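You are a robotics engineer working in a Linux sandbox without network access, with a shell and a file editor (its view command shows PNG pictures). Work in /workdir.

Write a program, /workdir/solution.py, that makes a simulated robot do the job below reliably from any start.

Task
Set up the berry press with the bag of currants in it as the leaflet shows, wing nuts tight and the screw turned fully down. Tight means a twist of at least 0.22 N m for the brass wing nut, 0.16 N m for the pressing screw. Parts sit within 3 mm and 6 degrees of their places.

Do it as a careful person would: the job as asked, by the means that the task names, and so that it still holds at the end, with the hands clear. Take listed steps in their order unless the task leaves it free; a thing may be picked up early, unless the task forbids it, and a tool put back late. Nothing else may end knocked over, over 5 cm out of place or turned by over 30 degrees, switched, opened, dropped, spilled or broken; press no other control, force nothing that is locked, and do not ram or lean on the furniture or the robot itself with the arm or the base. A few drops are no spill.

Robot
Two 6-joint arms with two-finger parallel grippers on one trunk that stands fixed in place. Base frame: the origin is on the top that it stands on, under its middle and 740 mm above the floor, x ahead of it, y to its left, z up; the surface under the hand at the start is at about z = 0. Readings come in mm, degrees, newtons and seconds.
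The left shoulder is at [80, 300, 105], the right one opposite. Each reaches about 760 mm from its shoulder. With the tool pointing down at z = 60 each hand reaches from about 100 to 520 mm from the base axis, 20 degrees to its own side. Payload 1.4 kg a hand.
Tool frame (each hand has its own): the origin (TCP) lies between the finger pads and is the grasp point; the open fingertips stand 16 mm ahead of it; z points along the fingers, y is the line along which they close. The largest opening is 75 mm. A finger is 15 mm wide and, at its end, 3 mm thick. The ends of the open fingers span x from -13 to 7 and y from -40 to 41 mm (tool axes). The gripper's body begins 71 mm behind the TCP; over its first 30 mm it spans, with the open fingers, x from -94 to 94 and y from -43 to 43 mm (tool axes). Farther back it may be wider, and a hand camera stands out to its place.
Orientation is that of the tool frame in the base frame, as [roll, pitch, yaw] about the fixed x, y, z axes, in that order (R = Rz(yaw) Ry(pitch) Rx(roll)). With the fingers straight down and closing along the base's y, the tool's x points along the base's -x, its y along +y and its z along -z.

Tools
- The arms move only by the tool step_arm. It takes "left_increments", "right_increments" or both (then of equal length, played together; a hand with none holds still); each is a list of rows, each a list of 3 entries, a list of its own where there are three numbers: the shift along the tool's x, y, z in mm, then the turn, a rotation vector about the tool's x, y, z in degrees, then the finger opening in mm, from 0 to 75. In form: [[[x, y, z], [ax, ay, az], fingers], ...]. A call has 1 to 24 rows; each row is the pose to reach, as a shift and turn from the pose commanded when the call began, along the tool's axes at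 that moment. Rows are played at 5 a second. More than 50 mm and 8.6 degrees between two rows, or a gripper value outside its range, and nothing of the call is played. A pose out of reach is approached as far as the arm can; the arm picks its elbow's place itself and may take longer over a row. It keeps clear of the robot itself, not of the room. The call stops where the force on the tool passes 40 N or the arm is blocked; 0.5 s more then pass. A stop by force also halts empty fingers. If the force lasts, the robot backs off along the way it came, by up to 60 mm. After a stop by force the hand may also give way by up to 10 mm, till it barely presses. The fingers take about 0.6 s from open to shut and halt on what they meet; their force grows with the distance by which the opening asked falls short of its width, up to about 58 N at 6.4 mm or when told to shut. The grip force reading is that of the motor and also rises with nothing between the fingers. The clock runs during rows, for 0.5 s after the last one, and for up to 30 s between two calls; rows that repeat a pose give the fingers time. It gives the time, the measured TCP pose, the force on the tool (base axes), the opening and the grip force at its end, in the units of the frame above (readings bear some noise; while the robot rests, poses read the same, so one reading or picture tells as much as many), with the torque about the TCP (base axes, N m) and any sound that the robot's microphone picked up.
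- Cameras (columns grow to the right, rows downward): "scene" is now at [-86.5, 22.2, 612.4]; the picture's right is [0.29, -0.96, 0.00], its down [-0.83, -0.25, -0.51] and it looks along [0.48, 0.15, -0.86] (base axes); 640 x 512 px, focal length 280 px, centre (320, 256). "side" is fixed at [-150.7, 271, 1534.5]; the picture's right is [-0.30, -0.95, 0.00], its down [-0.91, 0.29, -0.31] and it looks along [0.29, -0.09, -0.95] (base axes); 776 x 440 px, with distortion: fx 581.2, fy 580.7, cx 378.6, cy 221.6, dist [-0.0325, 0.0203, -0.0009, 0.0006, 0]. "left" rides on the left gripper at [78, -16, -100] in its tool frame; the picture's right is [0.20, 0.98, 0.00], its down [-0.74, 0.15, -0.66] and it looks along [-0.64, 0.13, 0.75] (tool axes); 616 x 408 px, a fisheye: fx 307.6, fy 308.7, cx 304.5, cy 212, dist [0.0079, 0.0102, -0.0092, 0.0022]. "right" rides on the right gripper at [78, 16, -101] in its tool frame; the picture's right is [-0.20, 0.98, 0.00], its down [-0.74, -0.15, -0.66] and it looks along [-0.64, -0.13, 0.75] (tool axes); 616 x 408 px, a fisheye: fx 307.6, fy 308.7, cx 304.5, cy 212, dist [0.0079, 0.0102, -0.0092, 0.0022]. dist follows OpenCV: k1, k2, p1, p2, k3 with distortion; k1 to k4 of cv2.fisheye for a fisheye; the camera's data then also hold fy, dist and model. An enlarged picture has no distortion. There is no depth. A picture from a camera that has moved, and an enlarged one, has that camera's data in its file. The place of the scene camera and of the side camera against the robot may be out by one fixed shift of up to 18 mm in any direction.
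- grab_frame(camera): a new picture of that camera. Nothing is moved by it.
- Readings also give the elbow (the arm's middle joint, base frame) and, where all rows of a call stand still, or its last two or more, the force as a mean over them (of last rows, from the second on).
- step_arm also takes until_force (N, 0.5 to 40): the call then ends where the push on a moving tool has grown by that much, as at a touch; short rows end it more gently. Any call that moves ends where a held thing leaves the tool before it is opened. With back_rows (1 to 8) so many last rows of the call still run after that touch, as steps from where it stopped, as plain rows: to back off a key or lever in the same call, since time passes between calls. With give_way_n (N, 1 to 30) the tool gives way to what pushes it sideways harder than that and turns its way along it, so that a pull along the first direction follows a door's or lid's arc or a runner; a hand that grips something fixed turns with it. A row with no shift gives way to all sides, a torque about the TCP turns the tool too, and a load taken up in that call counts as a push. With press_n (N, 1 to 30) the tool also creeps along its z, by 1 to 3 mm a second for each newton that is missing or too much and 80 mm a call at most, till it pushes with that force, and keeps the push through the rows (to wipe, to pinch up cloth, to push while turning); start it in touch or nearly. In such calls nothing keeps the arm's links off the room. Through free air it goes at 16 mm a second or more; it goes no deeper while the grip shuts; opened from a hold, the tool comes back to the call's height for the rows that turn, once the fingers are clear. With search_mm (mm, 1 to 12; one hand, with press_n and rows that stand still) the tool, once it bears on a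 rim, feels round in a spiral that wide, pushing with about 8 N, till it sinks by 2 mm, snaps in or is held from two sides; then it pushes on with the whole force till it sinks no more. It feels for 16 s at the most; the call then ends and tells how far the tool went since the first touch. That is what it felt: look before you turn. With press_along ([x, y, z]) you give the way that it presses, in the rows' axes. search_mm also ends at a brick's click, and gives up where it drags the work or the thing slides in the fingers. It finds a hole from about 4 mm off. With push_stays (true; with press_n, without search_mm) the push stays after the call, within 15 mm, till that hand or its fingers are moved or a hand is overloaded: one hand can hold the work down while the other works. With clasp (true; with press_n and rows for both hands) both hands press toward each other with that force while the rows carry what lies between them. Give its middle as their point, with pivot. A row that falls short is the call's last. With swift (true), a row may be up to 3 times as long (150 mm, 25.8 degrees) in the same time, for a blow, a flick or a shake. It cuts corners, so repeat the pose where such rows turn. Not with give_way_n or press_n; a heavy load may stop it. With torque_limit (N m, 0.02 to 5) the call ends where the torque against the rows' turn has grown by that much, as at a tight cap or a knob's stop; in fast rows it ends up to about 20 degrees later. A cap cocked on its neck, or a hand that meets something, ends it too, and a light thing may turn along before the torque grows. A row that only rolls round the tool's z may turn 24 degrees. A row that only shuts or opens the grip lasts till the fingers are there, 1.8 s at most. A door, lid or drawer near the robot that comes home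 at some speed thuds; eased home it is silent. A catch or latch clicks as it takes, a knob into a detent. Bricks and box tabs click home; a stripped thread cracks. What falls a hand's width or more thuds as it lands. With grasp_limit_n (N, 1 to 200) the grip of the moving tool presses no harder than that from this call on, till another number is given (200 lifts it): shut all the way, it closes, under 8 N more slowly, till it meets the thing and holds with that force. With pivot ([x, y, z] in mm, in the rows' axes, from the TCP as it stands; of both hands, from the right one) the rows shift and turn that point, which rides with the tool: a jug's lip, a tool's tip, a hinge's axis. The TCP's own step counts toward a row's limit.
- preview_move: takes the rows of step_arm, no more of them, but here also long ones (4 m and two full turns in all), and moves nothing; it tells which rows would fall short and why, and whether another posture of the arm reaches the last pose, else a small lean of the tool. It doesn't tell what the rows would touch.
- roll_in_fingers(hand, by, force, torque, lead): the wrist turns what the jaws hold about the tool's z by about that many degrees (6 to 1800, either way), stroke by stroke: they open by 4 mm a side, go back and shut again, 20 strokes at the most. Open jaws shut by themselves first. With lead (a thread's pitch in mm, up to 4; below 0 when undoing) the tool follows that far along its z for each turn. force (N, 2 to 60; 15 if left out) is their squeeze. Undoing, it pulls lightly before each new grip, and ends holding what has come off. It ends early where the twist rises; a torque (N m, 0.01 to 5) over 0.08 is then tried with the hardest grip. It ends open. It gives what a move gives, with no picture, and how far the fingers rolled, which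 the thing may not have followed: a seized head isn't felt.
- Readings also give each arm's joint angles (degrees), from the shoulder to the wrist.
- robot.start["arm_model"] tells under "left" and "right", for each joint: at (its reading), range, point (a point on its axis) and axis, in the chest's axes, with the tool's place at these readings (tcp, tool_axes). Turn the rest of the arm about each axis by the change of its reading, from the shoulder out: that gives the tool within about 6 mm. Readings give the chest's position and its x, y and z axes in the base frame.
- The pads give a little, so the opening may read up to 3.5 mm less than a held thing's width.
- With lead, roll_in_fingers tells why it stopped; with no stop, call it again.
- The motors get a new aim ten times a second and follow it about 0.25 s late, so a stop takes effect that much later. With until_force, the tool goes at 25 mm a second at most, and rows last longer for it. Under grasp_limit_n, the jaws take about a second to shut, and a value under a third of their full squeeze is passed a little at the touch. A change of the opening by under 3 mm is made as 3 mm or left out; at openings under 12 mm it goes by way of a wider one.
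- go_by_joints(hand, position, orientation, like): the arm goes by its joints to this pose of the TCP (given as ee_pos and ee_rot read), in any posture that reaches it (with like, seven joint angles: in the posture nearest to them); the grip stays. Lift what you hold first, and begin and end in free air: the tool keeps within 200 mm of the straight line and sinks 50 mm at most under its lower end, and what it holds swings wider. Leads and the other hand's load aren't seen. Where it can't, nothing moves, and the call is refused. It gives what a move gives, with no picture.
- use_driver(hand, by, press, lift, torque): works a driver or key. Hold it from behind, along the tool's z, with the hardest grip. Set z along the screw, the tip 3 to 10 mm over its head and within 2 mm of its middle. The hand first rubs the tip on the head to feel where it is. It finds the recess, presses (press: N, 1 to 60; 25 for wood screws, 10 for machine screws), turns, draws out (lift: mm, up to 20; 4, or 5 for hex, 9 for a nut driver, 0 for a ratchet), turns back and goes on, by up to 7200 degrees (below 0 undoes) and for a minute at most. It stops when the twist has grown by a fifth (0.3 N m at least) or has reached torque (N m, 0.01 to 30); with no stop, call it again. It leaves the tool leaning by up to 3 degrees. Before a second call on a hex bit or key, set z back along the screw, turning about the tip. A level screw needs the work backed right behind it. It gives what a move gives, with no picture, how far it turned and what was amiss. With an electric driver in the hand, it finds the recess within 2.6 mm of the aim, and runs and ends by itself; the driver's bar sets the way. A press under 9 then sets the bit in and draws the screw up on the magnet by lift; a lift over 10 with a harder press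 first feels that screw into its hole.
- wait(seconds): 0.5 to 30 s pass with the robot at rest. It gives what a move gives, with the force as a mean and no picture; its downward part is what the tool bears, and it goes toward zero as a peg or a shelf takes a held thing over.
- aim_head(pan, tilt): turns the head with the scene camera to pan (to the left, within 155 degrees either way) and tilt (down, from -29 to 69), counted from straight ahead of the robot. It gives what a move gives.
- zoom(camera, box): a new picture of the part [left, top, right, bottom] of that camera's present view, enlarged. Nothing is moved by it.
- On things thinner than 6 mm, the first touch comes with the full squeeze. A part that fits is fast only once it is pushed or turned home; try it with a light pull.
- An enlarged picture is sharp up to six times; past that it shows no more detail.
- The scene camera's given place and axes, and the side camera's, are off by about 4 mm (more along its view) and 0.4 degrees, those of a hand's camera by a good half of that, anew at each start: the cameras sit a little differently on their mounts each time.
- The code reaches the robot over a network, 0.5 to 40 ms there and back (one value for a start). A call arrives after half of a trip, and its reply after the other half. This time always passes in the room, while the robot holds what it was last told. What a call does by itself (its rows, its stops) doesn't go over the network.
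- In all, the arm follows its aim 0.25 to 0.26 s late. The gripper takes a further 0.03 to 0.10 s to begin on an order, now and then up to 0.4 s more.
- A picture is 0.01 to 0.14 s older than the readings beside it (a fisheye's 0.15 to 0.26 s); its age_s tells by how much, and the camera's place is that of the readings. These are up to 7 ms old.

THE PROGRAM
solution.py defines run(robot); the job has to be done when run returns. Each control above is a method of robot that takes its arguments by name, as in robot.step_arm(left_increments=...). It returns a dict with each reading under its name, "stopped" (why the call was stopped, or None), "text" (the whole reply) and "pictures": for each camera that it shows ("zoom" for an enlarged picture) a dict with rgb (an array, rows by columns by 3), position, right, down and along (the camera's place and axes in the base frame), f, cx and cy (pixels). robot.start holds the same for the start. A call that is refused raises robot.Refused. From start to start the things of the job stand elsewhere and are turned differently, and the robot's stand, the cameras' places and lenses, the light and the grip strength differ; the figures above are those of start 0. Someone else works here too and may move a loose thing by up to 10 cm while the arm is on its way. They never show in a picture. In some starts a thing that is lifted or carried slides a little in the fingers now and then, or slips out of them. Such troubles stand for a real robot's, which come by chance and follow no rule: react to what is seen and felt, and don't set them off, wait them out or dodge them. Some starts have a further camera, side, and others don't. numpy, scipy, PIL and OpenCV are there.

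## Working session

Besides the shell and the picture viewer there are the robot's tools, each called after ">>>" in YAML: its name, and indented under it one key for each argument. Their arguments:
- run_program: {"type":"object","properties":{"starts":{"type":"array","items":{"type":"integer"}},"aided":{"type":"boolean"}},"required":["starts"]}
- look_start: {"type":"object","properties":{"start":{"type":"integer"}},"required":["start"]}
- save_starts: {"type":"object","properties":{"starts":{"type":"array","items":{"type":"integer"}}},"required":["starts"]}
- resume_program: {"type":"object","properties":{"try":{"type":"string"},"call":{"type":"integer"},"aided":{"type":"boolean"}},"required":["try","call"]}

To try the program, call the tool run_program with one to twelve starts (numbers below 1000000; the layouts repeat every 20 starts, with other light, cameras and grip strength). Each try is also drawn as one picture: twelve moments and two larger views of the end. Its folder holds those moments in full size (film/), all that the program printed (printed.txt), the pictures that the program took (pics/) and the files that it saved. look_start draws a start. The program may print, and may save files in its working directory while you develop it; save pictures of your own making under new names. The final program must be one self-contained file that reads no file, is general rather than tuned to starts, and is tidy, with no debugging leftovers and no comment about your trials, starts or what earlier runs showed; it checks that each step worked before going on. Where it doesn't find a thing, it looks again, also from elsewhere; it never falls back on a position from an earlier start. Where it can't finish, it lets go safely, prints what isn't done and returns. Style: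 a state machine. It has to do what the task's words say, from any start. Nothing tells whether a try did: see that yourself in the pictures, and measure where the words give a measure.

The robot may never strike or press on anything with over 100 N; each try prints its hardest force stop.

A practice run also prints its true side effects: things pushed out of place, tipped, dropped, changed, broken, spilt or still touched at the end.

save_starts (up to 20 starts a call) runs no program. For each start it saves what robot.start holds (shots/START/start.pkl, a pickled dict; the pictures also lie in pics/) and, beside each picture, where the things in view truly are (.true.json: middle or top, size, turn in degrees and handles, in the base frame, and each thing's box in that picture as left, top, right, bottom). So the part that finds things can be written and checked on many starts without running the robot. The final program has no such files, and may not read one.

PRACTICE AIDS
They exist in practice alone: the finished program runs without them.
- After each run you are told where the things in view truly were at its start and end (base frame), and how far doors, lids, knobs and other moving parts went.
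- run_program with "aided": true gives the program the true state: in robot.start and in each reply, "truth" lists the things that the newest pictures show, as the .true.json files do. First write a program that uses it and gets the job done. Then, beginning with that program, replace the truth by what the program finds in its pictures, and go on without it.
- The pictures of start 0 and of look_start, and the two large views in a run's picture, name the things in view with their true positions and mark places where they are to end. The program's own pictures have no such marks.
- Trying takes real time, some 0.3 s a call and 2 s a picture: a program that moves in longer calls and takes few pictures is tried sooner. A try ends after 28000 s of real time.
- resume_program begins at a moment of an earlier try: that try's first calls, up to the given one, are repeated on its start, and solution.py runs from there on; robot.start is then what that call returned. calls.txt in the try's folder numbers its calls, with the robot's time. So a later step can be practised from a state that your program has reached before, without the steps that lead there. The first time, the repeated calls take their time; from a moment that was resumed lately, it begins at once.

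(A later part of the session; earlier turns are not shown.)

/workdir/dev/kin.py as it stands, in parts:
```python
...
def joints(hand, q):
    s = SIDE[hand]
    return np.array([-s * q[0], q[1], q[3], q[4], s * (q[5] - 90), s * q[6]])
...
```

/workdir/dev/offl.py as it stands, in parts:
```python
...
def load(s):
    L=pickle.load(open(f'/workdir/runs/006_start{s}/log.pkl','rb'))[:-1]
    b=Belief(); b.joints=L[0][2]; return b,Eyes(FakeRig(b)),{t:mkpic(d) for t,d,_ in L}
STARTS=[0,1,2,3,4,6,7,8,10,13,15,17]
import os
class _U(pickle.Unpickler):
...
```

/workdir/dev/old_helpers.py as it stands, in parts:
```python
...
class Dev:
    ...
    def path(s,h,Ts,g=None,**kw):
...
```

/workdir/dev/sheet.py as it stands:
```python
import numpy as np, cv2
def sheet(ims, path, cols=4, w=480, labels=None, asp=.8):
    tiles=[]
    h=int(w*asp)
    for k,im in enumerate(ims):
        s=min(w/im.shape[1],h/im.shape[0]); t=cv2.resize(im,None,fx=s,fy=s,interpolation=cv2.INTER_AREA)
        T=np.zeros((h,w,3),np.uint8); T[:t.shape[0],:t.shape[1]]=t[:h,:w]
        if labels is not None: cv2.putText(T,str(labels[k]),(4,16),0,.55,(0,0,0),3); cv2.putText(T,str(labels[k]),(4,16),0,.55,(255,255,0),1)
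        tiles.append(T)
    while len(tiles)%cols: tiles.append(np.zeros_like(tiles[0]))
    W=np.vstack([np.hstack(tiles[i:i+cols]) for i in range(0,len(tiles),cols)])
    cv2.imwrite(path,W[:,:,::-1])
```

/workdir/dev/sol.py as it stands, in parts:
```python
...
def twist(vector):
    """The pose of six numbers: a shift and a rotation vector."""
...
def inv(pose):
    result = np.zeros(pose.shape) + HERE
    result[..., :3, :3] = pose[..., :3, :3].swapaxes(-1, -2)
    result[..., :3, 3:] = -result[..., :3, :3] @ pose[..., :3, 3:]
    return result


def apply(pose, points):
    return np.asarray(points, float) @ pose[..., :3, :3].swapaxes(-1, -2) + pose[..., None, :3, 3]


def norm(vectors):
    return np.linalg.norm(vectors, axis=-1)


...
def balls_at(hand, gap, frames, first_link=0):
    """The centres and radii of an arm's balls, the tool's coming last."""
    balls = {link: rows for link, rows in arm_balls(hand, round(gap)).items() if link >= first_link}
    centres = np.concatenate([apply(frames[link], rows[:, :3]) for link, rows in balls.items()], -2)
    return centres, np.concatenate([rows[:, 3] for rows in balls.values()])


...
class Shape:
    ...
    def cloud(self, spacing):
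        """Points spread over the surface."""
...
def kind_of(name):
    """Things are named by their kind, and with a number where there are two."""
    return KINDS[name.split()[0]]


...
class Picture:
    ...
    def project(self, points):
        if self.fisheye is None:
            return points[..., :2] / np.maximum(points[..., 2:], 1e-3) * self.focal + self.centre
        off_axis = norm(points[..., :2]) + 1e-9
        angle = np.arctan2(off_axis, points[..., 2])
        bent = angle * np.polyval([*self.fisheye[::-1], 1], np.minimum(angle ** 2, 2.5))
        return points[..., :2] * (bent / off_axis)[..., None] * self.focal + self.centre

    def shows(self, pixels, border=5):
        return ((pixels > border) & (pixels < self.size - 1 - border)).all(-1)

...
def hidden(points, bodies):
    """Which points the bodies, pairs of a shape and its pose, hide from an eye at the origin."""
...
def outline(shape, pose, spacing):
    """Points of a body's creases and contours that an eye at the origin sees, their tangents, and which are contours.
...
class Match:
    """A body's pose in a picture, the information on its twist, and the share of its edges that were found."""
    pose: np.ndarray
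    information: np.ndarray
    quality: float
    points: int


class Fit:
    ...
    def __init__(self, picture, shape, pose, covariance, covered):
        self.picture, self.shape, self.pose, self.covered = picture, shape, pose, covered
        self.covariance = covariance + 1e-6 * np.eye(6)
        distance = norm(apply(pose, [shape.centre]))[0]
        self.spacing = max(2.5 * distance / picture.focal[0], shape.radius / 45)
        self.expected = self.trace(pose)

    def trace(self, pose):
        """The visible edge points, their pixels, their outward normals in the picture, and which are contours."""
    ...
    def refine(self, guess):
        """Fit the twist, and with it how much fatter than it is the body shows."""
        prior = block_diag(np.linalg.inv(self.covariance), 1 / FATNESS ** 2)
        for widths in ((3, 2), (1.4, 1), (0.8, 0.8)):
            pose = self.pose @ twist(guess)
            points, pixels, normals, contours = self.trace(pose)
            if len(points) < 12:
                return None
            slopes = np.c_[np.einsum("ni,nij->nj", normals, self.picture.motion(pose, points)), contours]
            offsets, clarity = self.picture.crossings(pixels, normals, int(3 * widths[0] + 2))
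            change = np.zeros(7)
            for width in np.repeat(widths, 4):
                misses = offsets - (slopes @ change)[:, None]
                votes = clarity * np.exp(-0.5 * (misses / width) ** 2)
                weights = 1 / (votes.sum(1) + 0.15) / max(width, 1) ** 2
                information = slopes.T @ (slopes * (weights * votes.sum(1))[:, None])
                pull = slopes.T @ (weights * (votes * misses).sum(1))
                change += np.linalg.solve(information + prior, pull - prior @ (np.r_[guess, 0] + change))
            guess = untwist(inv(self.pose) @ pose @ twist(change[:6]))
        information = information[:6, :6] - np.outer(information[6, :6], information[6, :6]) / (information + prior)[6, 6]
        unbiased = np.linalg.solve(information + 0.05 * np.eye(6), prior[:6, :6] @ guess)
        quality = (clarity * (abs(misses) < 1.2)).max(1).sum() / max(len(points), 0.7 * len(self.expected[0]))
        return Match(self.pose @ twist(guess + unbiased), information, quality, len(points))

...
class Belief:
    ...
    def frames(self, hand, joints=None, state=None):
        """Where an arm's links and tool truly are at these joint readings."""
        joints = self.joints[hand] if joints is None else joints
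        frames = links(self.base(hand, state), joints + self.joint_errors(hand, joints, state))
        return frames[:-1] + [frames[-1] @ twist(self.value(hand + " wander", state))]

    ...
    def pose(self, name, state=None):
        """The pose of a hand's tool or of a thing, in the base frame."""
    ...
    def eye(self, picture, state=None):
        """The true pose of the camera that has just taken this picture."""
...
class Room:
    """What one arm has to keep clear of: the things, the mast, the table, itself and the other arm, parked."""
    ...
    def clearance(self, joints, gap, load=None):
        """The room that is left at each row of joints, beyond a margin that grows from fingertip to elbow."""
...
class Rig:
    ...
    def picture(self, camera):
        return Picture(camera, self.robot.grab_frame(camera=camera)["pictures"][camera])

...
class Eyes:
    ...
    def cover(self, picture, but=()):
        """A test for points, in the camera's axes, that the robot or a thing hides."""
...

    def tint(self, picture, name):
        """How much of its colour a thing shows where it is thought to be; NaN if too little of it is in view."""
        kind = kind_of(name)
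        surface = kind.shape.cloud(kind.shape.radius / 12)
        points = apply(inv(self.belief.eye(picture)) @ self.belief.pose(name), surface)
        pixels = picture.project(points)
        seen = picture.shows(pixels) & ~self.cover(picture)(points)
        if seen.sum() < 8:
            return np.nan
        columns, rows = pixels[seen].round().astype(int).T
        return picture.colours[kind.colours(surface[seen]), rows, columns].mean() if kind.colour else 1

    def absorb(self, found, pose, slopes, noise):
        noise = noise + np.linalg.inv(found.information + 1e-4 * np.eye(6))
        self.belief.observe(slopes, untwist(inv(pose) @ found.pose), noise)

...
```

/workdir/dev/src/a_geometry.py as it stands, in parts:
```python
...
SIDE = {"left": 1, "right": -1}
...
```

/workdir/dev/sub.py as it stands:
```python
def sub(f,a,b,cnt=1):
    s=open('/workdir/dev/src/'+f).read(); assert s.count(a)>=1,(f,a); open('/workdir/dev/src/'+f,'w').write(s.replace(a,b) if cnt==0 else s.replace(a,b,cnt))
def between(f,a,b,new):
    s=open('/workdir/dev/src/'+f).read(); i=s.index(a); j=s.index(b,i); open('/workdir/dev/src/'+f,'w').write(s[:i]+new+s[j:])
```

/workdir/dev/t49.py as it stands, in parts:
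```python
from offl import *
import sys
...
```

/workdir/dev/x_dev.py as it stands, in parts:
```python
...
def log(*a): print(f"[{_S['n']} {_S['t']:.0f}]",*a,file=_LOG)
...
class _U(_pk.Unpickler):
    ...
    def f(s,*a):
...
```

View /workdir/m.png

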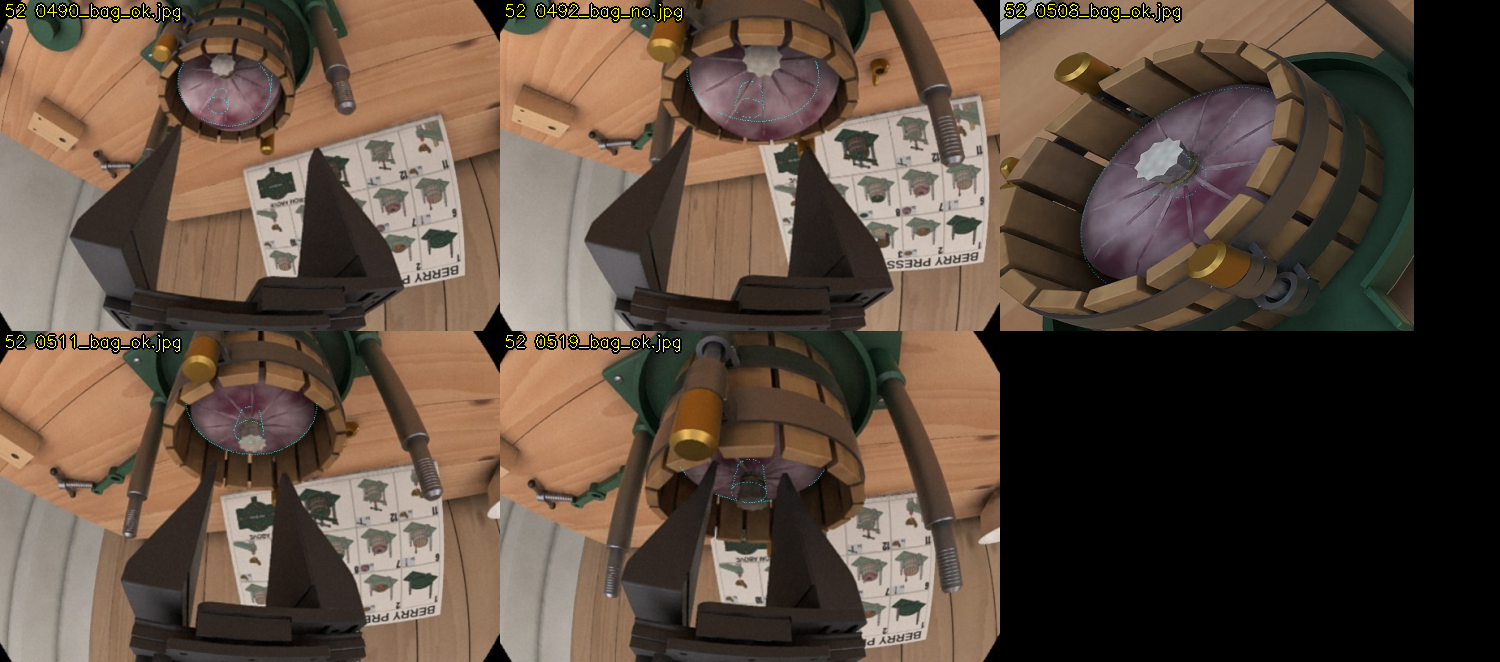

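```bash
cd /workdir/dev; cat > t50.py <<'E'
from offl import *
for run,n,h in (('038_start53',643,'left'),('038_start53',652,'left'),('038_start53',660,'left'),('036_start67',None,'right'),('034_start43',None,'right')):
    ns=[n] if n else sorted({int(l[1:].split()[0]) for l in open(f'/workdir/runs/{run}/log.txt') if "meet the robot's body" in l})[::9]
    for n in ns:
        fs=sorted(glob.glob(f'/workdir/runs/{run}/st/*.pkl')); f=[f for f in fs if int(os.path.basename(f)[:4])>=n][0]
        try: j=_U(open(f,'rb')).load()
        except NameError:
            import offl; j=offl._U(open(f,'rb')).load()
        b=j.belief; fr=b.frames(h); c,r=balls_at(h,40,fr)
        own=norm(c[:8,None]-c[None,17:])-r[:8,None]-r[17:]
        i,k=np.unravel_index(own.argmin(),own.shape)
        dm=norm(c[:,:2])-r; km=dm.argmin(); kz=(c[10:,2]-r[10:]).argmin()+10
        print(run,n,os.path.basename(f),'tool',fr[-1][:3,3],'z',fr[-1][:3,2],'x',fr[-1][:3,0],'\n   joints',b.joints[h],'own',own.min().round(1),i,k+17,'axis',dm.min().round(1),c[km],'low',(c[kz,2]-r[kz]).round(1),c[kz],r[kz], 'clear',Room(b,h).clearance(b.joints[h][None],40))
E
sed -i 's/^import os$/import os/' offl.py; sed -i 's/from offl import \*/from offl import *\nfrom offl import _U/' t50.py; export OMP_NUM_THREADS=1; python3 t50.py
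```

```text
038_start53 643 0643_944.30_recover.pkl tool [ 73.76 139.26  43.  ] z [ 0.58 -0.12 -0.81] x [0.81 0.11 0.57] 
   joints [-128.89   -4.08  142.66   59.65   29.27  -36.72] own 44.7 2 48 axis 93.6 [-17.52 107.16  81.33] low 23.8 [ 77.08 158.83  25.75] 2.0 clear [25.]
038_start53 652 0652_949.70_recover.pkl tool [103.83 142.13  60.32] z [ 0.72 -0.04 -0.69] x [0.69 0.09 0.72] 
   joints [-124.33    0.89  141.8    65.57   35.72  -36.76] own 42.5 2 48 axis 86.4 [-85.54  90.37 150.71] low 39.7 [-10.3  174.36  54.73] 15.0 clear [20.15]
038_start53 660 0660_960.30_recover.pkl tool [219.13 194.37  33.99] z [ 0.37  0.65 -0.67] x [0.33 0.58 0.74] 
   joints [-69.7   20.8  127.82  67.03  31.67 -33.9 ] own 73.4 5 32 axis 112.3 [143.37  58.83 234.79] low 12.9 [194.71  78.35  27.86] 15.0 clear [11.11]
036_start67 227 0237_476.40_recover.pkl tool [  94.03 -139.4    92.23] z [ 0.69  0.34 -0.64] x [0.58 0.26 0.77] 
   joints [138.96 -16.17 148.72  72.06 -46.28  54.95] own 15.0 2 42 axis 122.6 [  30.16 -133.25  133.21] low 66.1 [   8.07 -220.53   81.12] 15.0 clear [-3.55]
036_start67 267 0277_552.00_recover.pkl tool [  84.8  -142.47  101.64] z [ 0.77  0.37 -0.53] x [0.48 0.22 0.85] 
   joints [145.2   -5.42 146.91  77.24 -48.89  41.54] own 17.1 2 42 axis 124.5 [  30.21 -133.08  127.4 ] low 60.5 [   0.74 -222.15   75.53] 15.0 clear [-3.43]
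034_start43 817 0837_1162.40_recover.pkl tool [108.98 -60.49  51.17] z [ 0.01  0.07 -1.  ] x [ 0.86 -0.5  -0.02] 
   joints [ 91.27  -4.16 124.2   51.73   0.38  59.43] own 122.5 3 32 axis 29.4 [ 67.37   2.03 260.86] low 34.0 [105.   -82.51  36.02] 2.0 clear [-21.53]
034_start43 835 0837_1162.40_recover.pkl tool [108.98 -60.49  51.17] z [ 0.01  0.07 -1.  ] x [ 0.86 -0.5  -0.02] 
   joints [ 91.27  -4.16 124.2   51.73   0.38  59.43] own 122.5 3 32 axis 29.4 [ 67.37   2.03 260.86] low 34.0 [105.   -82.51  36.02] 2.0 clear [-21.53]
034_start43 855 0861_1173.20_recover.pkl tool [116.78 -56.94  61.11] z [ 0.04 -0.05 -1.  ] x [ 0.88 -0.47  0.06] 
   joints [ 90.69   2.3  116.33  60.27  -1.14  62.43] own 136.6 4 32 axis 30.5 [ 42.84 -15.47 136.03] low 44.7 [123.19 -35.89  46.72] 2.0 clear [-18.78]
034_start43 875 0885_1183.80_recover.pkl tool [116.78 -58.03  59.62] z [ 0.03 -0.07 -1.  ] x [ 0.88 -0.47  0.06] 
   joints [ 90.28   2.88 116.07  60.74  -0.5   62.73] own 136.6 4 32 axis 31.4 [ 43.81 -15.32 134.8 ] low 42.9 [123.09 -37.21  44.87] 2.0 clear [-17.52]
```

```bash
cd /workdir/dev; ls ../runs/038_start53/film; python3 - <<'E'
import glob,cv2
from sheet import sheet
fs=sorted(glob.glob('/workdir/runs/038_start53/film/*'))[-3:]
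ims=[cv2.imread(f)[:,:,::-1] for f in fs]+[cv2.imread(glob.glob('/workdir/runs/038_start53/ov/0659_*')[0])[:,:,::-1]]
sheet(ims,'/workdir/m.png',2,640,[f.split('/')[-1] for f in fs]+['659'],asp=0.7)
E
```

```text
00_0s.png
01_31s.png
02_62s.png
03_102s.png
04_153s.png
05_231s.png
06_337s.png
07_468s.png
08_645s.png
09_755s.png
10_886s.png
11_1007s.png
```

View /workdir/m.png

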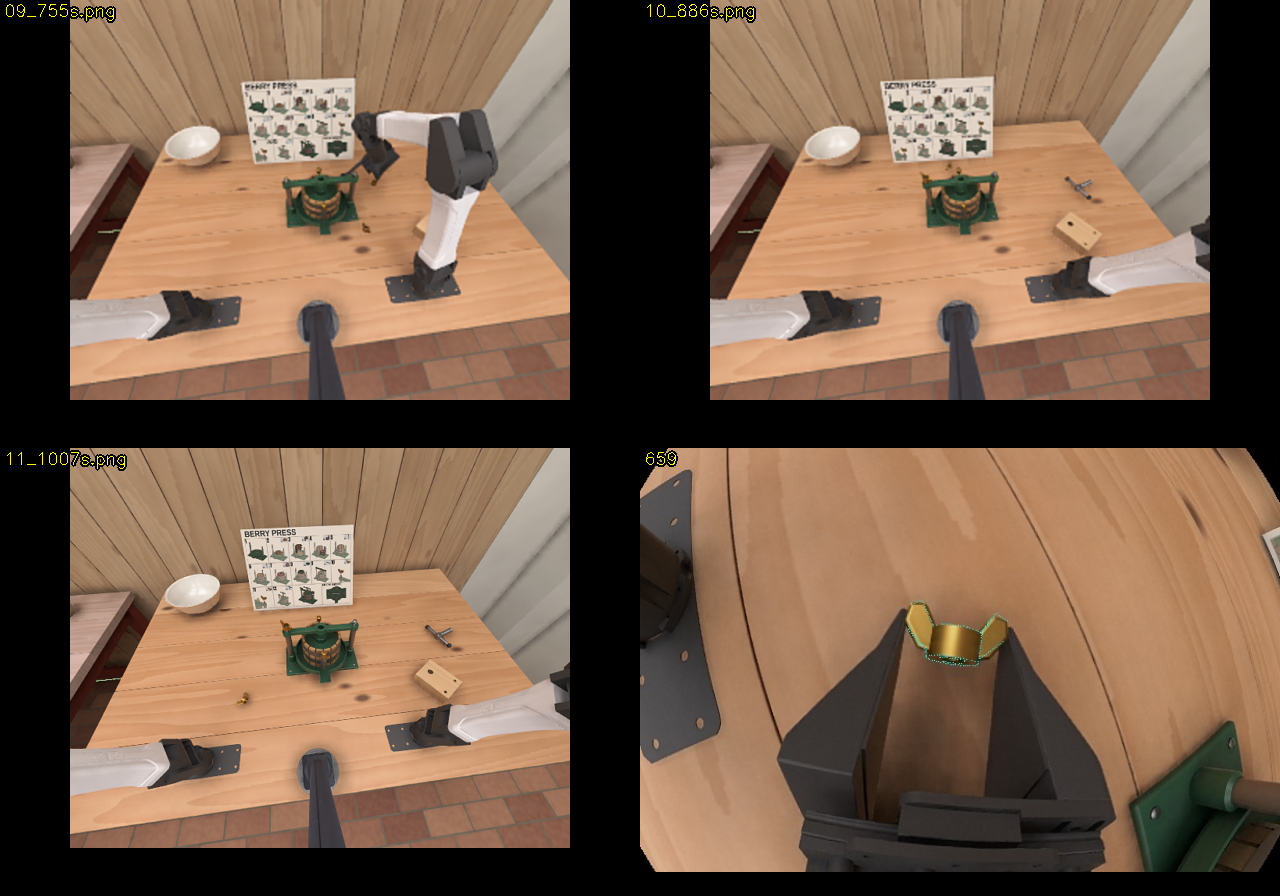

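```bash
cd /workdir/dev; W=150 ./lg 038_start52 692 734 "== plan|see . (press|half)" | head -75
```

```text
[692 1008] >r 4r -14.4 1.1 -20.4 g0 @ 467.0 -257.3 43.4 F -2.5 -1.4 -7.1 M 0.00 -0.07 0.01 gap 32.5 55.7 
[693 1008] see r yoke OK q0.65 n166 inn -1.5 0.6 0.6 -0.0 -1.1 0.4 | at 464.5 -265.3 19.3
[693 1008] == carry | yoke yoke wall 1423
[694 1014] >r 24r 149.5 -59.5 -345.4 | -93.6 -6.7 -130.9 g0 @ 351.3 43.9 235.1 F -3.2 -2.2 -6.4 M 0.00 -0.04 -0.01 gap 31.0 55.1 
[695 1015] >r 3r 15.0 6.8 14.9 | -1.0 4.9 5.9 g0 @ 346.8 42.2 215.1 F 0.7 -0.6 -2.8 M -0.03 -0.02 0.02 gap 31.0 55.6 
[696 1015] see r yoke NO q0.40 n168 inn 2.5 -3.6 -3.7 -5.4 8.9 1.5 | press -3.6 -6.0 188.6 -2.2 -0.0 0.1
[696 1015] !! Trouble the yoke is not to be seen in the fingers
[696 1015] == recover | yoke yoke wall 1433
[697 1015] see r yoke NO q0.43 n172 inn 3.4 -2.7 -4.6 -4.1 6.4 3.7 | press -3.6 -6.0 188.7 -2.2 -0.1 0.0
[698 1015] see r yoke OK q0.46 n164 inn -0.6 -1.2 -0.8 -3.9 3.5 4.3 | press -3.7 -7.8 186.3 -5.9 4.4 3.5
[699 1017] >r 4r -7.8 -0.6 -12.8 g0 @ 346.7 41.7 229.3 F -3.5 -3.5 -9.4 M -0.01 -0.06 0.03 gap 31.0 55.0 
[699 1017] == carry | yoke yoke wall 1438
[700 1019] >r 6r -1.8 -0.0 10.1 | 4.2 -7.1 2.0 g0 @ 346.1 47.1 219.6 F 0.2 0.6 -2.3 M -0.08 0.03 -0.01 gap 31.0 55.0 
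[701 1019] see r yoke OK q0.60 n169 inn 2.6 1.3 -2.5 3.6 -5.3 5.2 | press -1.5 1.0 187.3 2.9 -4.2 5.7
[701 1019] == fit | yoke yoke wall 1441
[702 1021] >r 5r 3.9 -0.9 6.8 | 0.6 4.5 6.1 g0 @ 348.5 48.6 209.7 F 0.2 1.0 -5.7 M -0.05 -0.03 0.03 gap 31.0 55.4 
[703 1021] see r yoke OK q0.62 n168 inn 0.3 0.1 0.6 0.1 -0.3 0.1 | press 0.8 0.7 176.7 -0.3 -0.3 -0.1
[704 1022] >r 5r -0.7 0.1 -2.8 | -0.4 -0.1 0.1 g0 @ 348.4 48.1 213.9 F 2.7 3.6 -1.5 M -0.04 -0.03 0.00 gap 31.0 55.1 
[705 1022] see r yoke OK q0.60 n169 inn -0.1 0.1 0.4 0.2 -0.3 0.2 | press 0.3 0.6 181.2 0.0 -0.4 0.0
[706 1024] >r 4r 6.9 0.1 10.0 | -0.3 0.2 0.2 g0 until_force=14 @ 348.5 47.2 200.5 F -1.1 -0.8 -5.7 M -0.03 -0.04 0.01 gap 31.0 55.5 
[707 1024] see r yoke OK q0.62 n169 inn -0.0 0.1 -0.3 -0.1 -0.3 -0.1 | press 0.0 -0.5 167.7 -0.2 0.1 -0.1
[708 1026] >r 6r 12.9 0.3 20.6 g0 until_force=14 @ 348.1 49.0 178.0 F 3.7 4.0 -0.7 M 0.00 0.01 0.06 gap 31.0 55.9 
[709 1026] see r yoke OK q0.56 n158 inn 0.2 -0.2 -0.1 0.1 -0.8 -0.2 | press 0.1 0.5 145.0 0.1 -0.1 0.0
[709 1026] == release | yoke yoke wall 1453
[710 1027] >r 1r 0.0 0.0 0.0 g52 @ 352.7 54.2 182.1 F 1.1 2.8 -1.1 M -0.03 0.00 0.00 gap 52.2 0.2 
[711 1029] >r 5r -19.1 -3.4 -38.4 | -0.1 -1.7 -0.1 g52 @ 354.4 47.8 227.3 F -1.4 -2.1 -2.3 M -0.01 -0.05 -0.05 gap 52.2 0.1 
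[711 1029] == check | yoke yoke wall 1455
[712 1029] see r pin 2 NO | press -70.8 1.9 53.4 0.4 -0.2 14.5
[712 1029] see r pin 1 OK q0.80 n45 inn 2.8 -0.7 -2.1 -0.7 1.8 -0.4 | press 74.5 -1.3 51.7 0.1 0.1 -30.0
[712 1029] see r yoke OK q0.66 n189 inn -5.1 -6.2 0.0 0.1 -1.4 -0.3 | press 1.1 2.1 142.7 0.3 -1.4 -0.0
[713 1035] >r 24r 690.1 -128.5 -480.9 | 89.0 1.1 112.9 g52 @ 131.4 -772.7 191.8 F 0.3 -2.0 1.8 M 0.02 -0.03 -0.01 gap 52.2 0.0 
[714 1037] >r 9r 121.6 -317.5 -80.8 | 29.5 -0.6 36.3 g52 @ -212.3 -696.5 179.8 F -0.3 0.9 -0.9 M -0.02 0.00 0.06 gap 52.2 0.0 
[714 1037] == approach | back pin pin 1 left lean 32 w14.8 cost 5.3 final True wall 1462
[715 1042] >l 24r 610.3 -300.2 -504.3 | 70.6 4.6 96.1 g29 @ 484.5 217.5 171.8 F 3.6 -0.9 1.3 M 0.02 -0.03 0.01 gap 29.3 0.1 
[716 1044] >l 5r 78.7 -153.3 -48.3 | 10.8 1.0 18.2 g29 @ 407.2 54.6 171.8 F -1.9 1.1 -1.1 M -0.02 -0.03 -0.01 gap 29.3 0.1 
[717 1044] see l pin 1 OK q0.78 n48 inn -1.3 -1.5 1.9 0.4 0.6 -0.4 | press 74.3 -1.7 52.1 0.3 0.1 -15.1
[717 1044] == grasp | back pin pin 1 wall 1467
[718 1046] >l 4r 2.3 -0.5 18.2 | -0.2 0.1 -0.4 g29 @ 413.0 52.8 155.8 F -1.2 0.3 0.0 M 0.05 0.04 -0.02 gap 29.3 0.1 
[719 1046] see l pin 1 OK q0.63 n31 inn -0.0 -1.4 0.0 -1.7 1.5 -0.8 | press 74.2 -1.8 52.1 0.2 0.2 -15.1
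[720 1047] >l 4r 3.4 -0.1 17.5 | 0.0 -0.1 -0.2 g29 @ 418.4 50.8 139.6 F -0.1 0.7 1.5 M 0.04 -0.01 0.01 gap 29.3 0.1 
[721 1047] see l pin 1 NO | press 74.1 -1.9 52.1 0.3 0.2 -15.1
[722 1048] >l 3r 0.0 0.0 0.0 g0 grasp_limit_n=60 @ 419.0 50.8 139.2 F -3.1 1.4 0.4 M -0.02 -0.02 0.01 gap 13.4 55.9 
[723 1048] see l pin 1 NO | press 73.9 -2.6 52.1 0.4 0.2 -15.1
[723 1048] == fit | back pin pin 1 wall 1476
[724 1050] >l 2r 2.0 2.5 -2.6 | 0.1 -0.1 -0.3 g0 @ 418.7 51.8 139.4 F 2.7 -2.7 1.9 M 0.04 0.00 -0.02 gap 13.4 55.9 
[725 1050] see l pin 1 NO | press 74.2 -3.0 52.2 -0.2 -0.3 -14.9
[726 1052] >l 4r -0.7 -1.2 1.0 | -0.4 0.5 0.5 g0 @ 419.0 51.9 139.7 F -3.5 2.0 -0.4 M -0.08 -0.01 0.02 gap 13.4 56.4 
[726 1052] !! Trouble the pin does not go into its place
[726 1052] == recover | back pin pin 1 wall 1484
[727 1052] see l pin 1 NO | press 73.6 -2.4 52.5 0.0 0.3 -14.8
[728 1052] see l pin 1 NO | press 73.0 -2.3 53.0 0.1 0.4 -14.3
[728 1052] == release | back pin pin 1 wall 1487
[729 1054] >l 1r 0.0 0.0 0.0 g29 @ 418.7 51.6 139.8 F 0.4 0.9 0.0 M 0.02 0.02 -0.02 gap 28.5 0.1 
[730 1055] >l 5r -10.5 1.2 -39.2 | 0.2 0.1 -0.4 g29 @ 409.0 55.6 175.8 F 0.3 -0.3 -1.5 M -0.05 0.01 -0.05 gap 28.5 0.0 
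[730 1055] == check | back pin pin 1 wall 1491
[731 1055] see l pin 2 NO | press -70.8 2.0 53.4 0.4 -0.2 14.5
[731 1055] see l pin 1 OK q0.82 n55 inn -0.3 -0.2 0.4 -0.6 0.7 1.4 | press 73.3 -2.6 52.9 -0.2 0.2 -14.3
[732 1057] >l 6r 70.4 16.5 -88.4 | 13.8 10.6 27.4 g29 @ 314.8 98.2 219.2 F 1.0 -0.9 0.8 M -0.02 0.00 0.04 gap 28.5 0.0 
[733 1059] >l 1r 0.0 0.0 0.0 g75 @ 313.5 97.9 218.9 F 0.7 -0.6 -0.5 M -0.03 -0.01 -0.01 gap 75.0 0.1 
[734 1059] see l pin 2 OK q0.68 n72 inn 0.0 -0.7 -2.6 0.6 1.0 1.3 | press -71.0 2.3 53.3 0.4 -0.1 14.6
[734 1059] see l pin 1 OK q0.84 n33 inn 0.9 -0.3 -1.9 0.2 2.9 -0.2 | press 73.6 -2.6 52.7 -0.2 0.3 -14.3
[734 1059] == approach | back pin pin 1 left lean 32 w14.8 cost 2.8 final True wall 1497
```

```bash
cd /workdir/dev; grep -n "== shove" ../runs/038_start50/log.txt | cut -c1-60; n=$(grep "== shove" ../runs/038_start50/log.txt | head -1 | sed 's/\[\([0-9]*\).*/\1/'); W=170 ./lg 038_start50 $n $((n+8)) "== plan|see . (press|half)" | head -24; cat t48.py topv.py | head -50
```

```text
770:[456 633] == shove | right nut nut 1  wall 880
792:[469 665] == shove | right nut nut 1  wall 917
831:[494 727] == shove | right nut nut 1  wall 988
857:[511 774] == shove | right nut nut 1  wall 1038
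884:[529 826] == shove | right nut nut 1  wall 1089
932:[559 919] == shove | right nut nut 1  wall 1177
959:[577 971] == shove | right nut nut 1  wall 1225
986:[595 1024] == shove | right nut nut 1  wall 1275
1029:[624 1102] == shove | right nut nut 1  wall 1355
1103:[674 1230] == shove | right nut nut 1  wall 1481
1148:[706 1311] == shove | right nut nut 1  wall 1563
[456 633] see r pin 2 NO | press -72.7 1.4 53.4 1.3 -0.5 44.8
[456 633] see r pin 1 OK q0.83 n46 inn -0.6 -0.1 0.1 -0.8 0.6 0.9 | press 71.5 0.9 53.1 -0.6 -0.2 -75.1
[456 633] see r nut 2 OK q0.76 n147 inn -1.4 -0.0 0.9 -0.6 -1.1 -0.9 | press -0.5 99.5 169.1 -0.1 -0.9 44.3
[456 633] == prepare_nut | left nut nut 2 wall 875
[456 633] == shove | right nut nut 1 wall 880
[457 642] >r 9r 250.5 -108.9 35.3 | 9.7 -16.8 11.3 g0 @ 270.7 -180.7 67.4 F -0.9 1.1 0.9 M 0.02 0.07 0.01 gap 0.0 41.2 
[458 642] see r nut 1 OK q0.73 n151 inn 0.6 -2.6 0.3 -1.3 3.1 -0.2 | press -66.4 -97.8 10.5 69.2 -88.1 -106.4
[459 644] >r 7r 32.5 -2.0 34.9 | -0.2 -0.6 -0.1 g0 @ 276.5 -180.1 19.1 F -0.4 -0.6 2.1 M -0.03 0.04 -0.02 gap 0.0 41.4 
[460 647] >r 14r -10.0 54.9 10.9 | -0.1 0.0 -0.1 g0 until_force=16 @ 261.6 -126.8 19.4 F -1.9 -3.4 0.2 M -0.02 0.01 0.02 gap 0.0 42.1 
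[461 649] >r 10r -30.5 -12.5 -32.3 | -0.0 0.3 -0.4 g0 @ 267.5 -138.2 63.8 F -0.3 -1.1 -1.3 M 0.05 0.01 -0.02 gap 0.0 41.4 
[461 649] == hunt | right nut nut 1 wall 896
[461 649] == search | right nut nut 1 wall 896
[462 653] >r 15r -15.3 -1.2 -143.3 | -8.7 29.8 -11.6 g0 @ 183.1 -188.2 171.2 F 0.8 -1.0 -0.7 M 0.03 -0.02 0.04 gap 0.0 41.5 
[463 654] >r 1r 0.0 0.0 0.0 g75 @ 183.6 -188.8 172.7 F 0.5 2.1 0.0 M -0.02 0.00 -0.01 gap 74.5 0.1 
[464 654] sift 0.48 q0.67 t130 264 -106 9 | 0.46L q0.68 t130 257 -114 19 | 0.48L q0.64 t130 264 -106 9 | 0.39L q0.54 t90 267 -104 11
[464 654] sift 0.47L q0.64 t135 264 -111 9 | 0.45L q0.61 t135 256 -114 15 | 0.44L q0.52 t68 261 -112 18 | 0.44L q0.52 t112 270 -105 12
[464 654] discover r nut 1 258.7 -88.1 0.0 FOUND 263.0 -106.4 8.8 tilt 130 1s
from offl import *
import sys
for a in sys.argv[1:]:
    run,n,name=a.split(':'); j=state(run.replace('/','_start'),int(n)); b=j.belief; t0=time.time()
    r=plan_shove(b,name); print(a,b.middle(name),round(time.time()-t0,1))
    if r: print(r[0],r[1][[2,4],:3,3],r[1][2,:3,2]); print('route',Room(b,r[0]).route(b.joints_for(r[0],r[1][0]),0) is not None)
from offl import *
def topview(b,name,arrow=None,c=None,S=1.25,W=480):
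    c=b.middle(name) if c is None else c; im=np.full((W,W,3),255,np.uint8)
    P=lambda p:np.stack([W/2-(p[...,1]-c[1])*S,W/2-(p[...,0]-c[0])*S],-1).round().astype(int)
    pts=[(p,n==name) for n in b.places if b.places[n].parent not in SIDE or n==name for p in apply(b.pose(n),kind_of(n).shape.cloud(3))]
    for p,me in sorted(pts,key=lambda t:t[0][2]):
        v=int(np.clip(p[2]*2,0,230)); cv2.circle(im,tuple(P(p).tolist()),1,(v,v,255) if me else (v,v,v),-1)
    if arrow is not None: cv2.arrowedLine(im,tuple(P(arrow[0]).tolist()),tuple(P(arrow[1]).tolist()),(255,0,0),2)
    return im
if __name__=='__main__':
    import sys
    ims=[]
    for a in sys.argv[1:]:
        run,n,name=a.split(':'); b=state(run.replace('/','_start'),int(n)).belief; r=plan_shove(b,name)
        ims.append(topview(b,name,r and r[1][[2,4],:3,3]))
    cv2.imwrite('/workdir/m.png',np.hstack(ims))
```

```bash
cd /workdir/dev; awk '/== shove/{f=1;c=0;print substr($0,1,30)} f&&/until_force=16/{print substr($0,1,230)} f&&/discover/{print substr($0,1,120); f=0}' ../runs/038_start50/log.txt | sed 's/  */ /g; s/stopped in row/STOP/; s/the force on the tool changed.*/force/' | cut -c1-190 | head -30; python3 topv.py '038/50:494:nut 1' '038/50:529:nut 1' '038/50:595:nut 1'
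```

```text
[456 633] == shove | right nut
[460 647] > step_arm r 14r -10.0 54.9 10.9 | -0.1 0.0 -0.1 g0 until_force=16 @ 261.6 -126.8 19.4 F -1.9 -3.4 0.2 M -0.02 0.01 0.02 gap 0.0 42.1 
[464 654] discover r nut 1 258.7 -88.1 0.0 FOUND 263.0 -106.4 8.8 tilt 130 1s
[469 665] == shove | right nut
[473 682] > step_arm r 24r 19.5 102.9 -19.8 | 0.5 0.0 -0.4 g0 until_force=16 @ 203.0 -59.5 21.2 F 0.1 -3.7 -1.5 M 0.05 -0.01 0.06 gap 0.0 39.8 
[474 683] > step_arm r 4r 2.4 13.5 -2.7 | 0.0 0.0 -0.0 g0 until_force=16 @ 193.3 -48.7 21.7 F -0.3 -2.3 -0.2 M 0.04 -0.02 0.01 gap 0.0 39.7 
[478 691] discover r nut 1 176.5 -16.6 0.0 FOUND 233.9 -54.5 10.8 tilt 134 2s
[494 727] == shove | right nut
[499 743] > step_arm l 24r -34.1 -93.9 39.4 | -0.3 -0.2 0.4 g0 until_force=16 @ 247.8 -15.4 13.9 F -0.2 0.4 1.4 M 0.05 0.04 0.02 gap 0.0 27.1 STOP 5 (left hand): force
[506 762] discover r nut 1 228.9 -57.1 0.0 FOUND 235.1 -51.1 8.8 tilt 130 1s
[511 774] == shove | right nut
[518 796] > step_arm l 24r -33.8 -94.4 39.1 | -0.2 -0.2 0.4 g0 until_force=16 @ 250.3 -15.2 16.5 F 2.5 -2.6 -0.4 M 0.12 0.01 0.02 gap 0.0 26.7 STOP 5 (left hand): force
[524 814] discover r nut 1 233.0 -55.4 0.0 FOUND 229.3 -56.7 14.3 tilt 112 1s
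[529 826] == shove | right nut
[539 861] discover r nut 1 230.3 -50.1 0.0 FOUND 239.1 -51.2 9.1 tilt 95 1s
[559 919] == shove | right nut
[566 942] > step_arm l 24r -33.9 -93.6 38.7 | -0.3 -0.3 0.6 g0 until_force=16 @ 247.5 -14.3 14.6 F 0.1 -0.9 -0.9 M 0.10 0.02 0.02 gap 0.0 4.3 STOP 5 (left hand): force
[572 960] discover r nut 1 230.2 -55.3 0.0 FOUND 235.0 -51.6 8.8 tilt 130 1s
[577 971] == shove | right nut
[584 994] > step_arm l 24r -32.3 -94.1 38.6 | -0.4 -0.5 0.6 g0 until_force=16 @ 249.9 -15.8 16.6 F -0.4 -1.0 0.3 M 0.02 -0.04 0.06 gap 0.0 4.9 STOP 4 (left hand): force
[590 1012] discover r nut 1 232.5 -57.2 0.0 FOUND 228.1 -54.5 13.3 tilt 118 1s
[595 1024] == shove | right nu
[602 1046] > step_arm l 24r -33.5 -93.3 39.3 | -0.4 -0.4 0.3 g0 until_force=16 @ 246.3 -15.9 16.6 F -1.1 -0.9 0.5 M 0.07 0.01 0.03 gap 0.0 4.9 STOP 5 (left hand): force
[608 1065] discover r nut 1 229.7 -59.5 0.0 FOUND 228.4 -59.4 16.2 tilt 142 1s
[624 1102] == shove | right nu
[629 1118] > step_arm l 24r -33.5 -93.8 38.7 | -0.3 -0.3 0.4 g0 until_force=16 @ 247.5 -14.7 14.7 F 1.1 -1.9 -0.7 M 0.06 0.02 0.02 gap 0.0 4.6 STOP 5 (left hand): force
[636 1137] discover r nut 1 228.5 -57.2 0.0 FOUND 233.0 -53.9 12.2 tilt 130 1s
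[674 1230] == shove | right nu
[679 1246] > step_arm l 24r -34.8 -96.4 41.5 | -0.4 -0.3 0.4 g0 until_force=16 @ 247.6 -14.8 15.3 F 1.4 -1.8 -0.4 M 0.07 0.00 0.03 gap 0.0 29.6 STOP 5 (left hand): force
[686 1266] discover r nut 1 228.9 -58.1 0.0 FOUND 232.0 -53.6 12.6 tilt 131 1s
```

View /workdir/m.png

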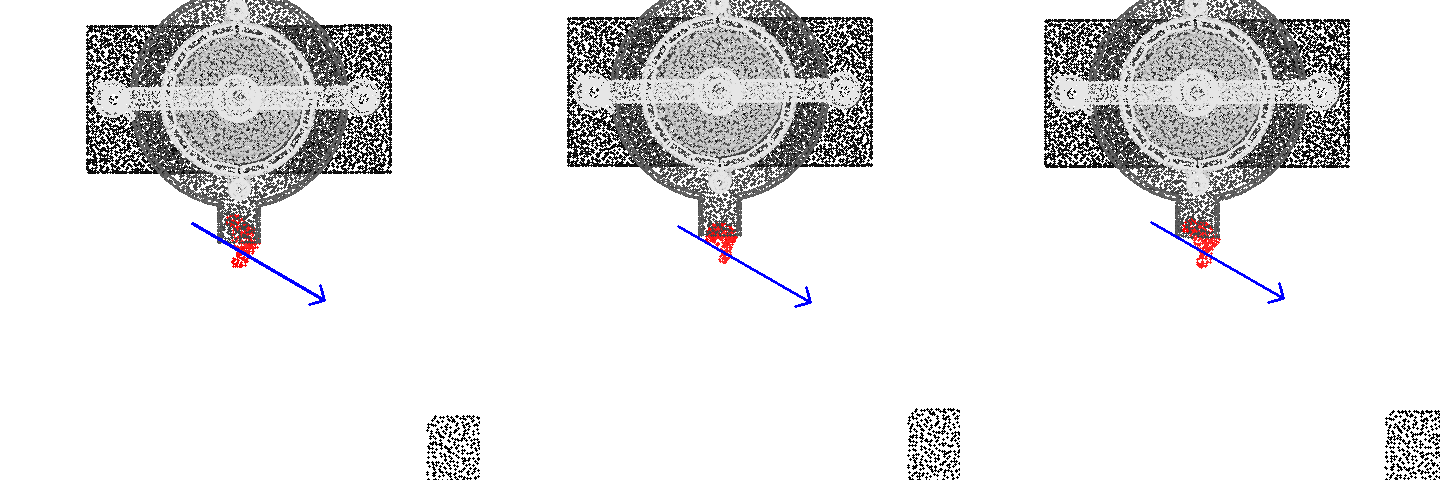

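```bash
cd /workdir/dev; export OMP_NUM_THREADS=1; sed -n 84,96p src/a_geometry.py; cat > t51.py <<'E'
from offl import *
from offl import _U
rows=[]
for f in sorted(glob.glob('/workdir/runs/03[5-8]*/st/*.pkl'))[::2]:
    try: j=_U(open(f,'rb')).load()
    except Exception as e: continue
    for h in SIDE:
        q=j.belief.joints[h]
        if q[2]>134:
            c,r=balls_at(h,40,j.belief.frames(h)); own=norm(c[:10,None]-c[None,14:])-r[:10,None]-r[14:]
            i,k=np.unravel_index(own.argmin(),own.shape)
            rows.append((round(q[2],1),f.split('/')[-3],os.path.basename(f)[:4],h[0],q.round(),own.min().round(),i,k+14))
seen=set()
for r in sorted(rows,key=lambda r:-r[0]):
    key=(r[1],int(r[2])//40)
    if key not in seen: seen.add(key); print(*r)
E
python3 t51.py | head -24
```

```text
# ---------------------------------------------------------------------------------- the arms

SIDE = {"left": 1, "right": -1}
LOWEST = np.array([-148, -88, 2, -88, -86, -118.0])
HIGHEST = np.array([148, 118, 175, 85, 86, 118.0])
UPPER_ARM, FOREARM, FOREARM_RISE, WRIST = 264, 245, 60, 74
DOWN = turn(Y, 180)
FLANGE_TO_TOOL = shift(-44, 0, -166.3) @ DOWN
FINGERTIP = 15.5
JOINT_AXES = (Z, Y, Y, Y, X, Z)
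LINK_WEIGHTS = ((1, 12.8, (0, 0, 132)), (2, 9.8, (122, 0, 55)), (3, 4.5, (20, 0, -60)),
                (4, 3.4, (0, 0, -10)), (5, 6.9, (0, 0, -70)))

168.1 038_start54 0269 l [ 38. -84. 168.  10.  -3.  -1.] 2.0 5 14
157.6 038_start53 0161 l [-44. -54. 158.  26.  -9.  30.] 30.0 5 14
154.6 035_start47 0235 l [-29. -38. 155.   1.  -9.  12.] 34.0 6 14
149.8 038_start50 0346 l [-13. -20. 150. -12.  -4.  -1.] 44.0 6 14
149.1 038_start52 0191 l [  -9.   -6.  149.    2.   43. -108.] 47.0 6 14
148.7 036_start67 0237 r [139. -16. 149.  72. -46.  55.] 15.0 2 42
146.9 036_start67 0277 r [145.  -5. 147.  77. -49.  42.] 17.0 2 42
146.8 038_start50 0613 r [ 17. -37. 147.  47.  33. -69.] 51.0 6 14
146.7 038_start50 0559 r [ 18. -36. 147.  46.  33. -70.] 52.0 6 14
146.7 038_start50 0577 r [ 18. -37. 147.  47.  33. -70.] 52.0 6 14
146.7 038_start50 0720 r [ 18. -36. 147.  46.  33. -70.] 52.0 6 14
146.6 038_start50 0691 r [ 18. -36. 147.  46.  34. -70.] 52.0 6 14
146.5 038_start50 0483 r [ 17. -37. 147.  47.  33. -70.] 52.0 6 14
143.8 038_start55 0282 r [-18.  -5. 144.  66.  30. -65.] 25.0 2 38
143.0 038_start50 0414 r [-10. -32. 143.  50.  25.  49.] 29.0 2 32
143.0 038_start53 0386 r [ -7. -13. 143.  59.  32. -44.] 37.0 2 48
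142.8 038_start55 0522 r [ 11. -54. 143.  13.  -1.   3.] 57.0 6 14
142.7 038_start53 0643 l [-129.   -4.  143.   60.   29.  -37.] 45.0 2 48
142.1 036_start67 0286 r [126. -30. 142.  75. -34.  75.] 17.0 2 37
140.3 038_start52 0440 l [-127.    0.  140.   64.   28.  -48.] 47.0 2 48
138.0 038_start50 0375 r [ 65. -27. 138.  47.  -7. -19.] 37.0 2 32
138.0 038_start55 0154 l [-54. -31. 138.  34.  -0.   4.] 55.0 2 32
137.5 036_start67 0490 r [-30. -29. 138.  59.  -9. -30.] 28.0 2 32
136.0 038_start55 0490 r [ 82. -19. 136.  36. -24. -42.] 68.0 7 14
```

```bash
cd /workdir/dev; cat t44.py t49.py; cp -r src src_bak6; cat > ed1.py <<'E'
from sub import *
# share of the outline in view
sub('c_vision','''    """A body's pose in a picture, the information on its twist, and the share of its edges that were found."""
    pose: np.ndarray
    information: np.ndarray
    quality: float
    points: int
''','''    """A body's pose in a picture, the information on its twist, and the shares of its edges that are found and in view."""
    pose: np.ndarray
    information: np.ndarray
    quality: float
    in_view: float
''')
sub('c_vision','''        return Match(self.pose @ twist(guess + unbiased), information, quality, len(points))''',
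'''        return Match(self.pose @ twist(guess + unbiased), information, quality, len(points) / self.edge_count)''')
sub('c_vision','''        self.expected = self.trace(pose)
''','''        self.edge_count = len(outline(shape, pose, self.spacing)[0])
        self.expected = self.trace(pose)
''')
between('g_eyes','    def tint(self, picture, name):','    def absorb(','''    def tint(self, picture, name, pose=None):
        """How much a thing shows of the least seen of its colours; NaN if too little of it is in view."""
        kind = kind_of(name)
        surface = kind.shape.cloud(kind.shape.radius / 12)
        points = apply(inv(self.belief.eye(picture)) @ self.belief.pose(name) if pose is None else pose, surface)
        pixels = picture.project(points)
        seen = picture.shows(pixels) & ~self.cover(picture, [name])(points) & ~hidden(points, [(kind.shape, pose)])
        return 0

''')
E
echo
```

```text
from offl import *
import re
from collections import defaultdict
R=defaultdict(list)
for f in sorted(glob.glob('/workdir/runs/03[0-9]_start*/log.txt')+glob.glob('/workdir/runs/0[4-9][0-9]_start*/log.txt')):
    s=int(re.search(r'start(\d+)',f).group(1)); T=truth(s)
    for l in open(f):
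        if '== approach' in l: break
        m=re.match(r'\[(\d+) .*identify (\w+)( \d)? q([\d.]+) (\S+) (\S+)',l)
        if m and m.group(2) in('screw','bag','disc','yoke','nut'):
            k=m.group(2); p=np.array([float(m.group(5)),float(m.group(6))])
            d=min([norm(apply(P,[KINDS[k].shape.centre])[0,:2]-p) for n,P in T.items() if n.startswith(k)] or [999])
            R[k].append((float(m.group(4)),d,f.split('/')[3],int(m.group(1))))
for k,v in R.items():
    print(k,len(v),'true q',np.percentile([x[0] for x in v if x[1]<25],[0,5,20,50]),'false',[(x[0],int(x[1]),x[2],x[3]) for x in v if x[1]>=25])
from offl import *
import sys
def tryit(run,n,pic,name,centre,joints=None):
    j=state(run,n); b=j.belief; p=picture(run,pic); e=j.eyes
    if p.camera!='scene':
        st=p.stated@inv(MOUNT[p.camera]); b.joints[p.camera]=solve(shoulder(p.camera),st)
    b.places.pop(name,None)
    v=e.top_view(p,centre,150); k=kind_of(name); o=Surroundings(b,name)
    G=[Guess(s,T,p) for s,T in v.search(k,k.lying(k.rests[0]))]; G.sort(key=lambda g:-g.score)
    e.sift(name,G[:4])
    for g in G[:4]: print(f'{g.score:.2f} q{g.quality*k.clarity:.2f}',apply(g.pose,[k.shape.centre])[0],o.near(g.pose,5).mean().round(2))
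    e.suppose(name,G[0]); e.measure(p,name,least=0); cv2.imwrite('/workdir/m.png',draw(e,p,[name,'yoke'],2)[:,:,::-1])
tryit('038_start52',30,22,'screw',(490,-300))
```

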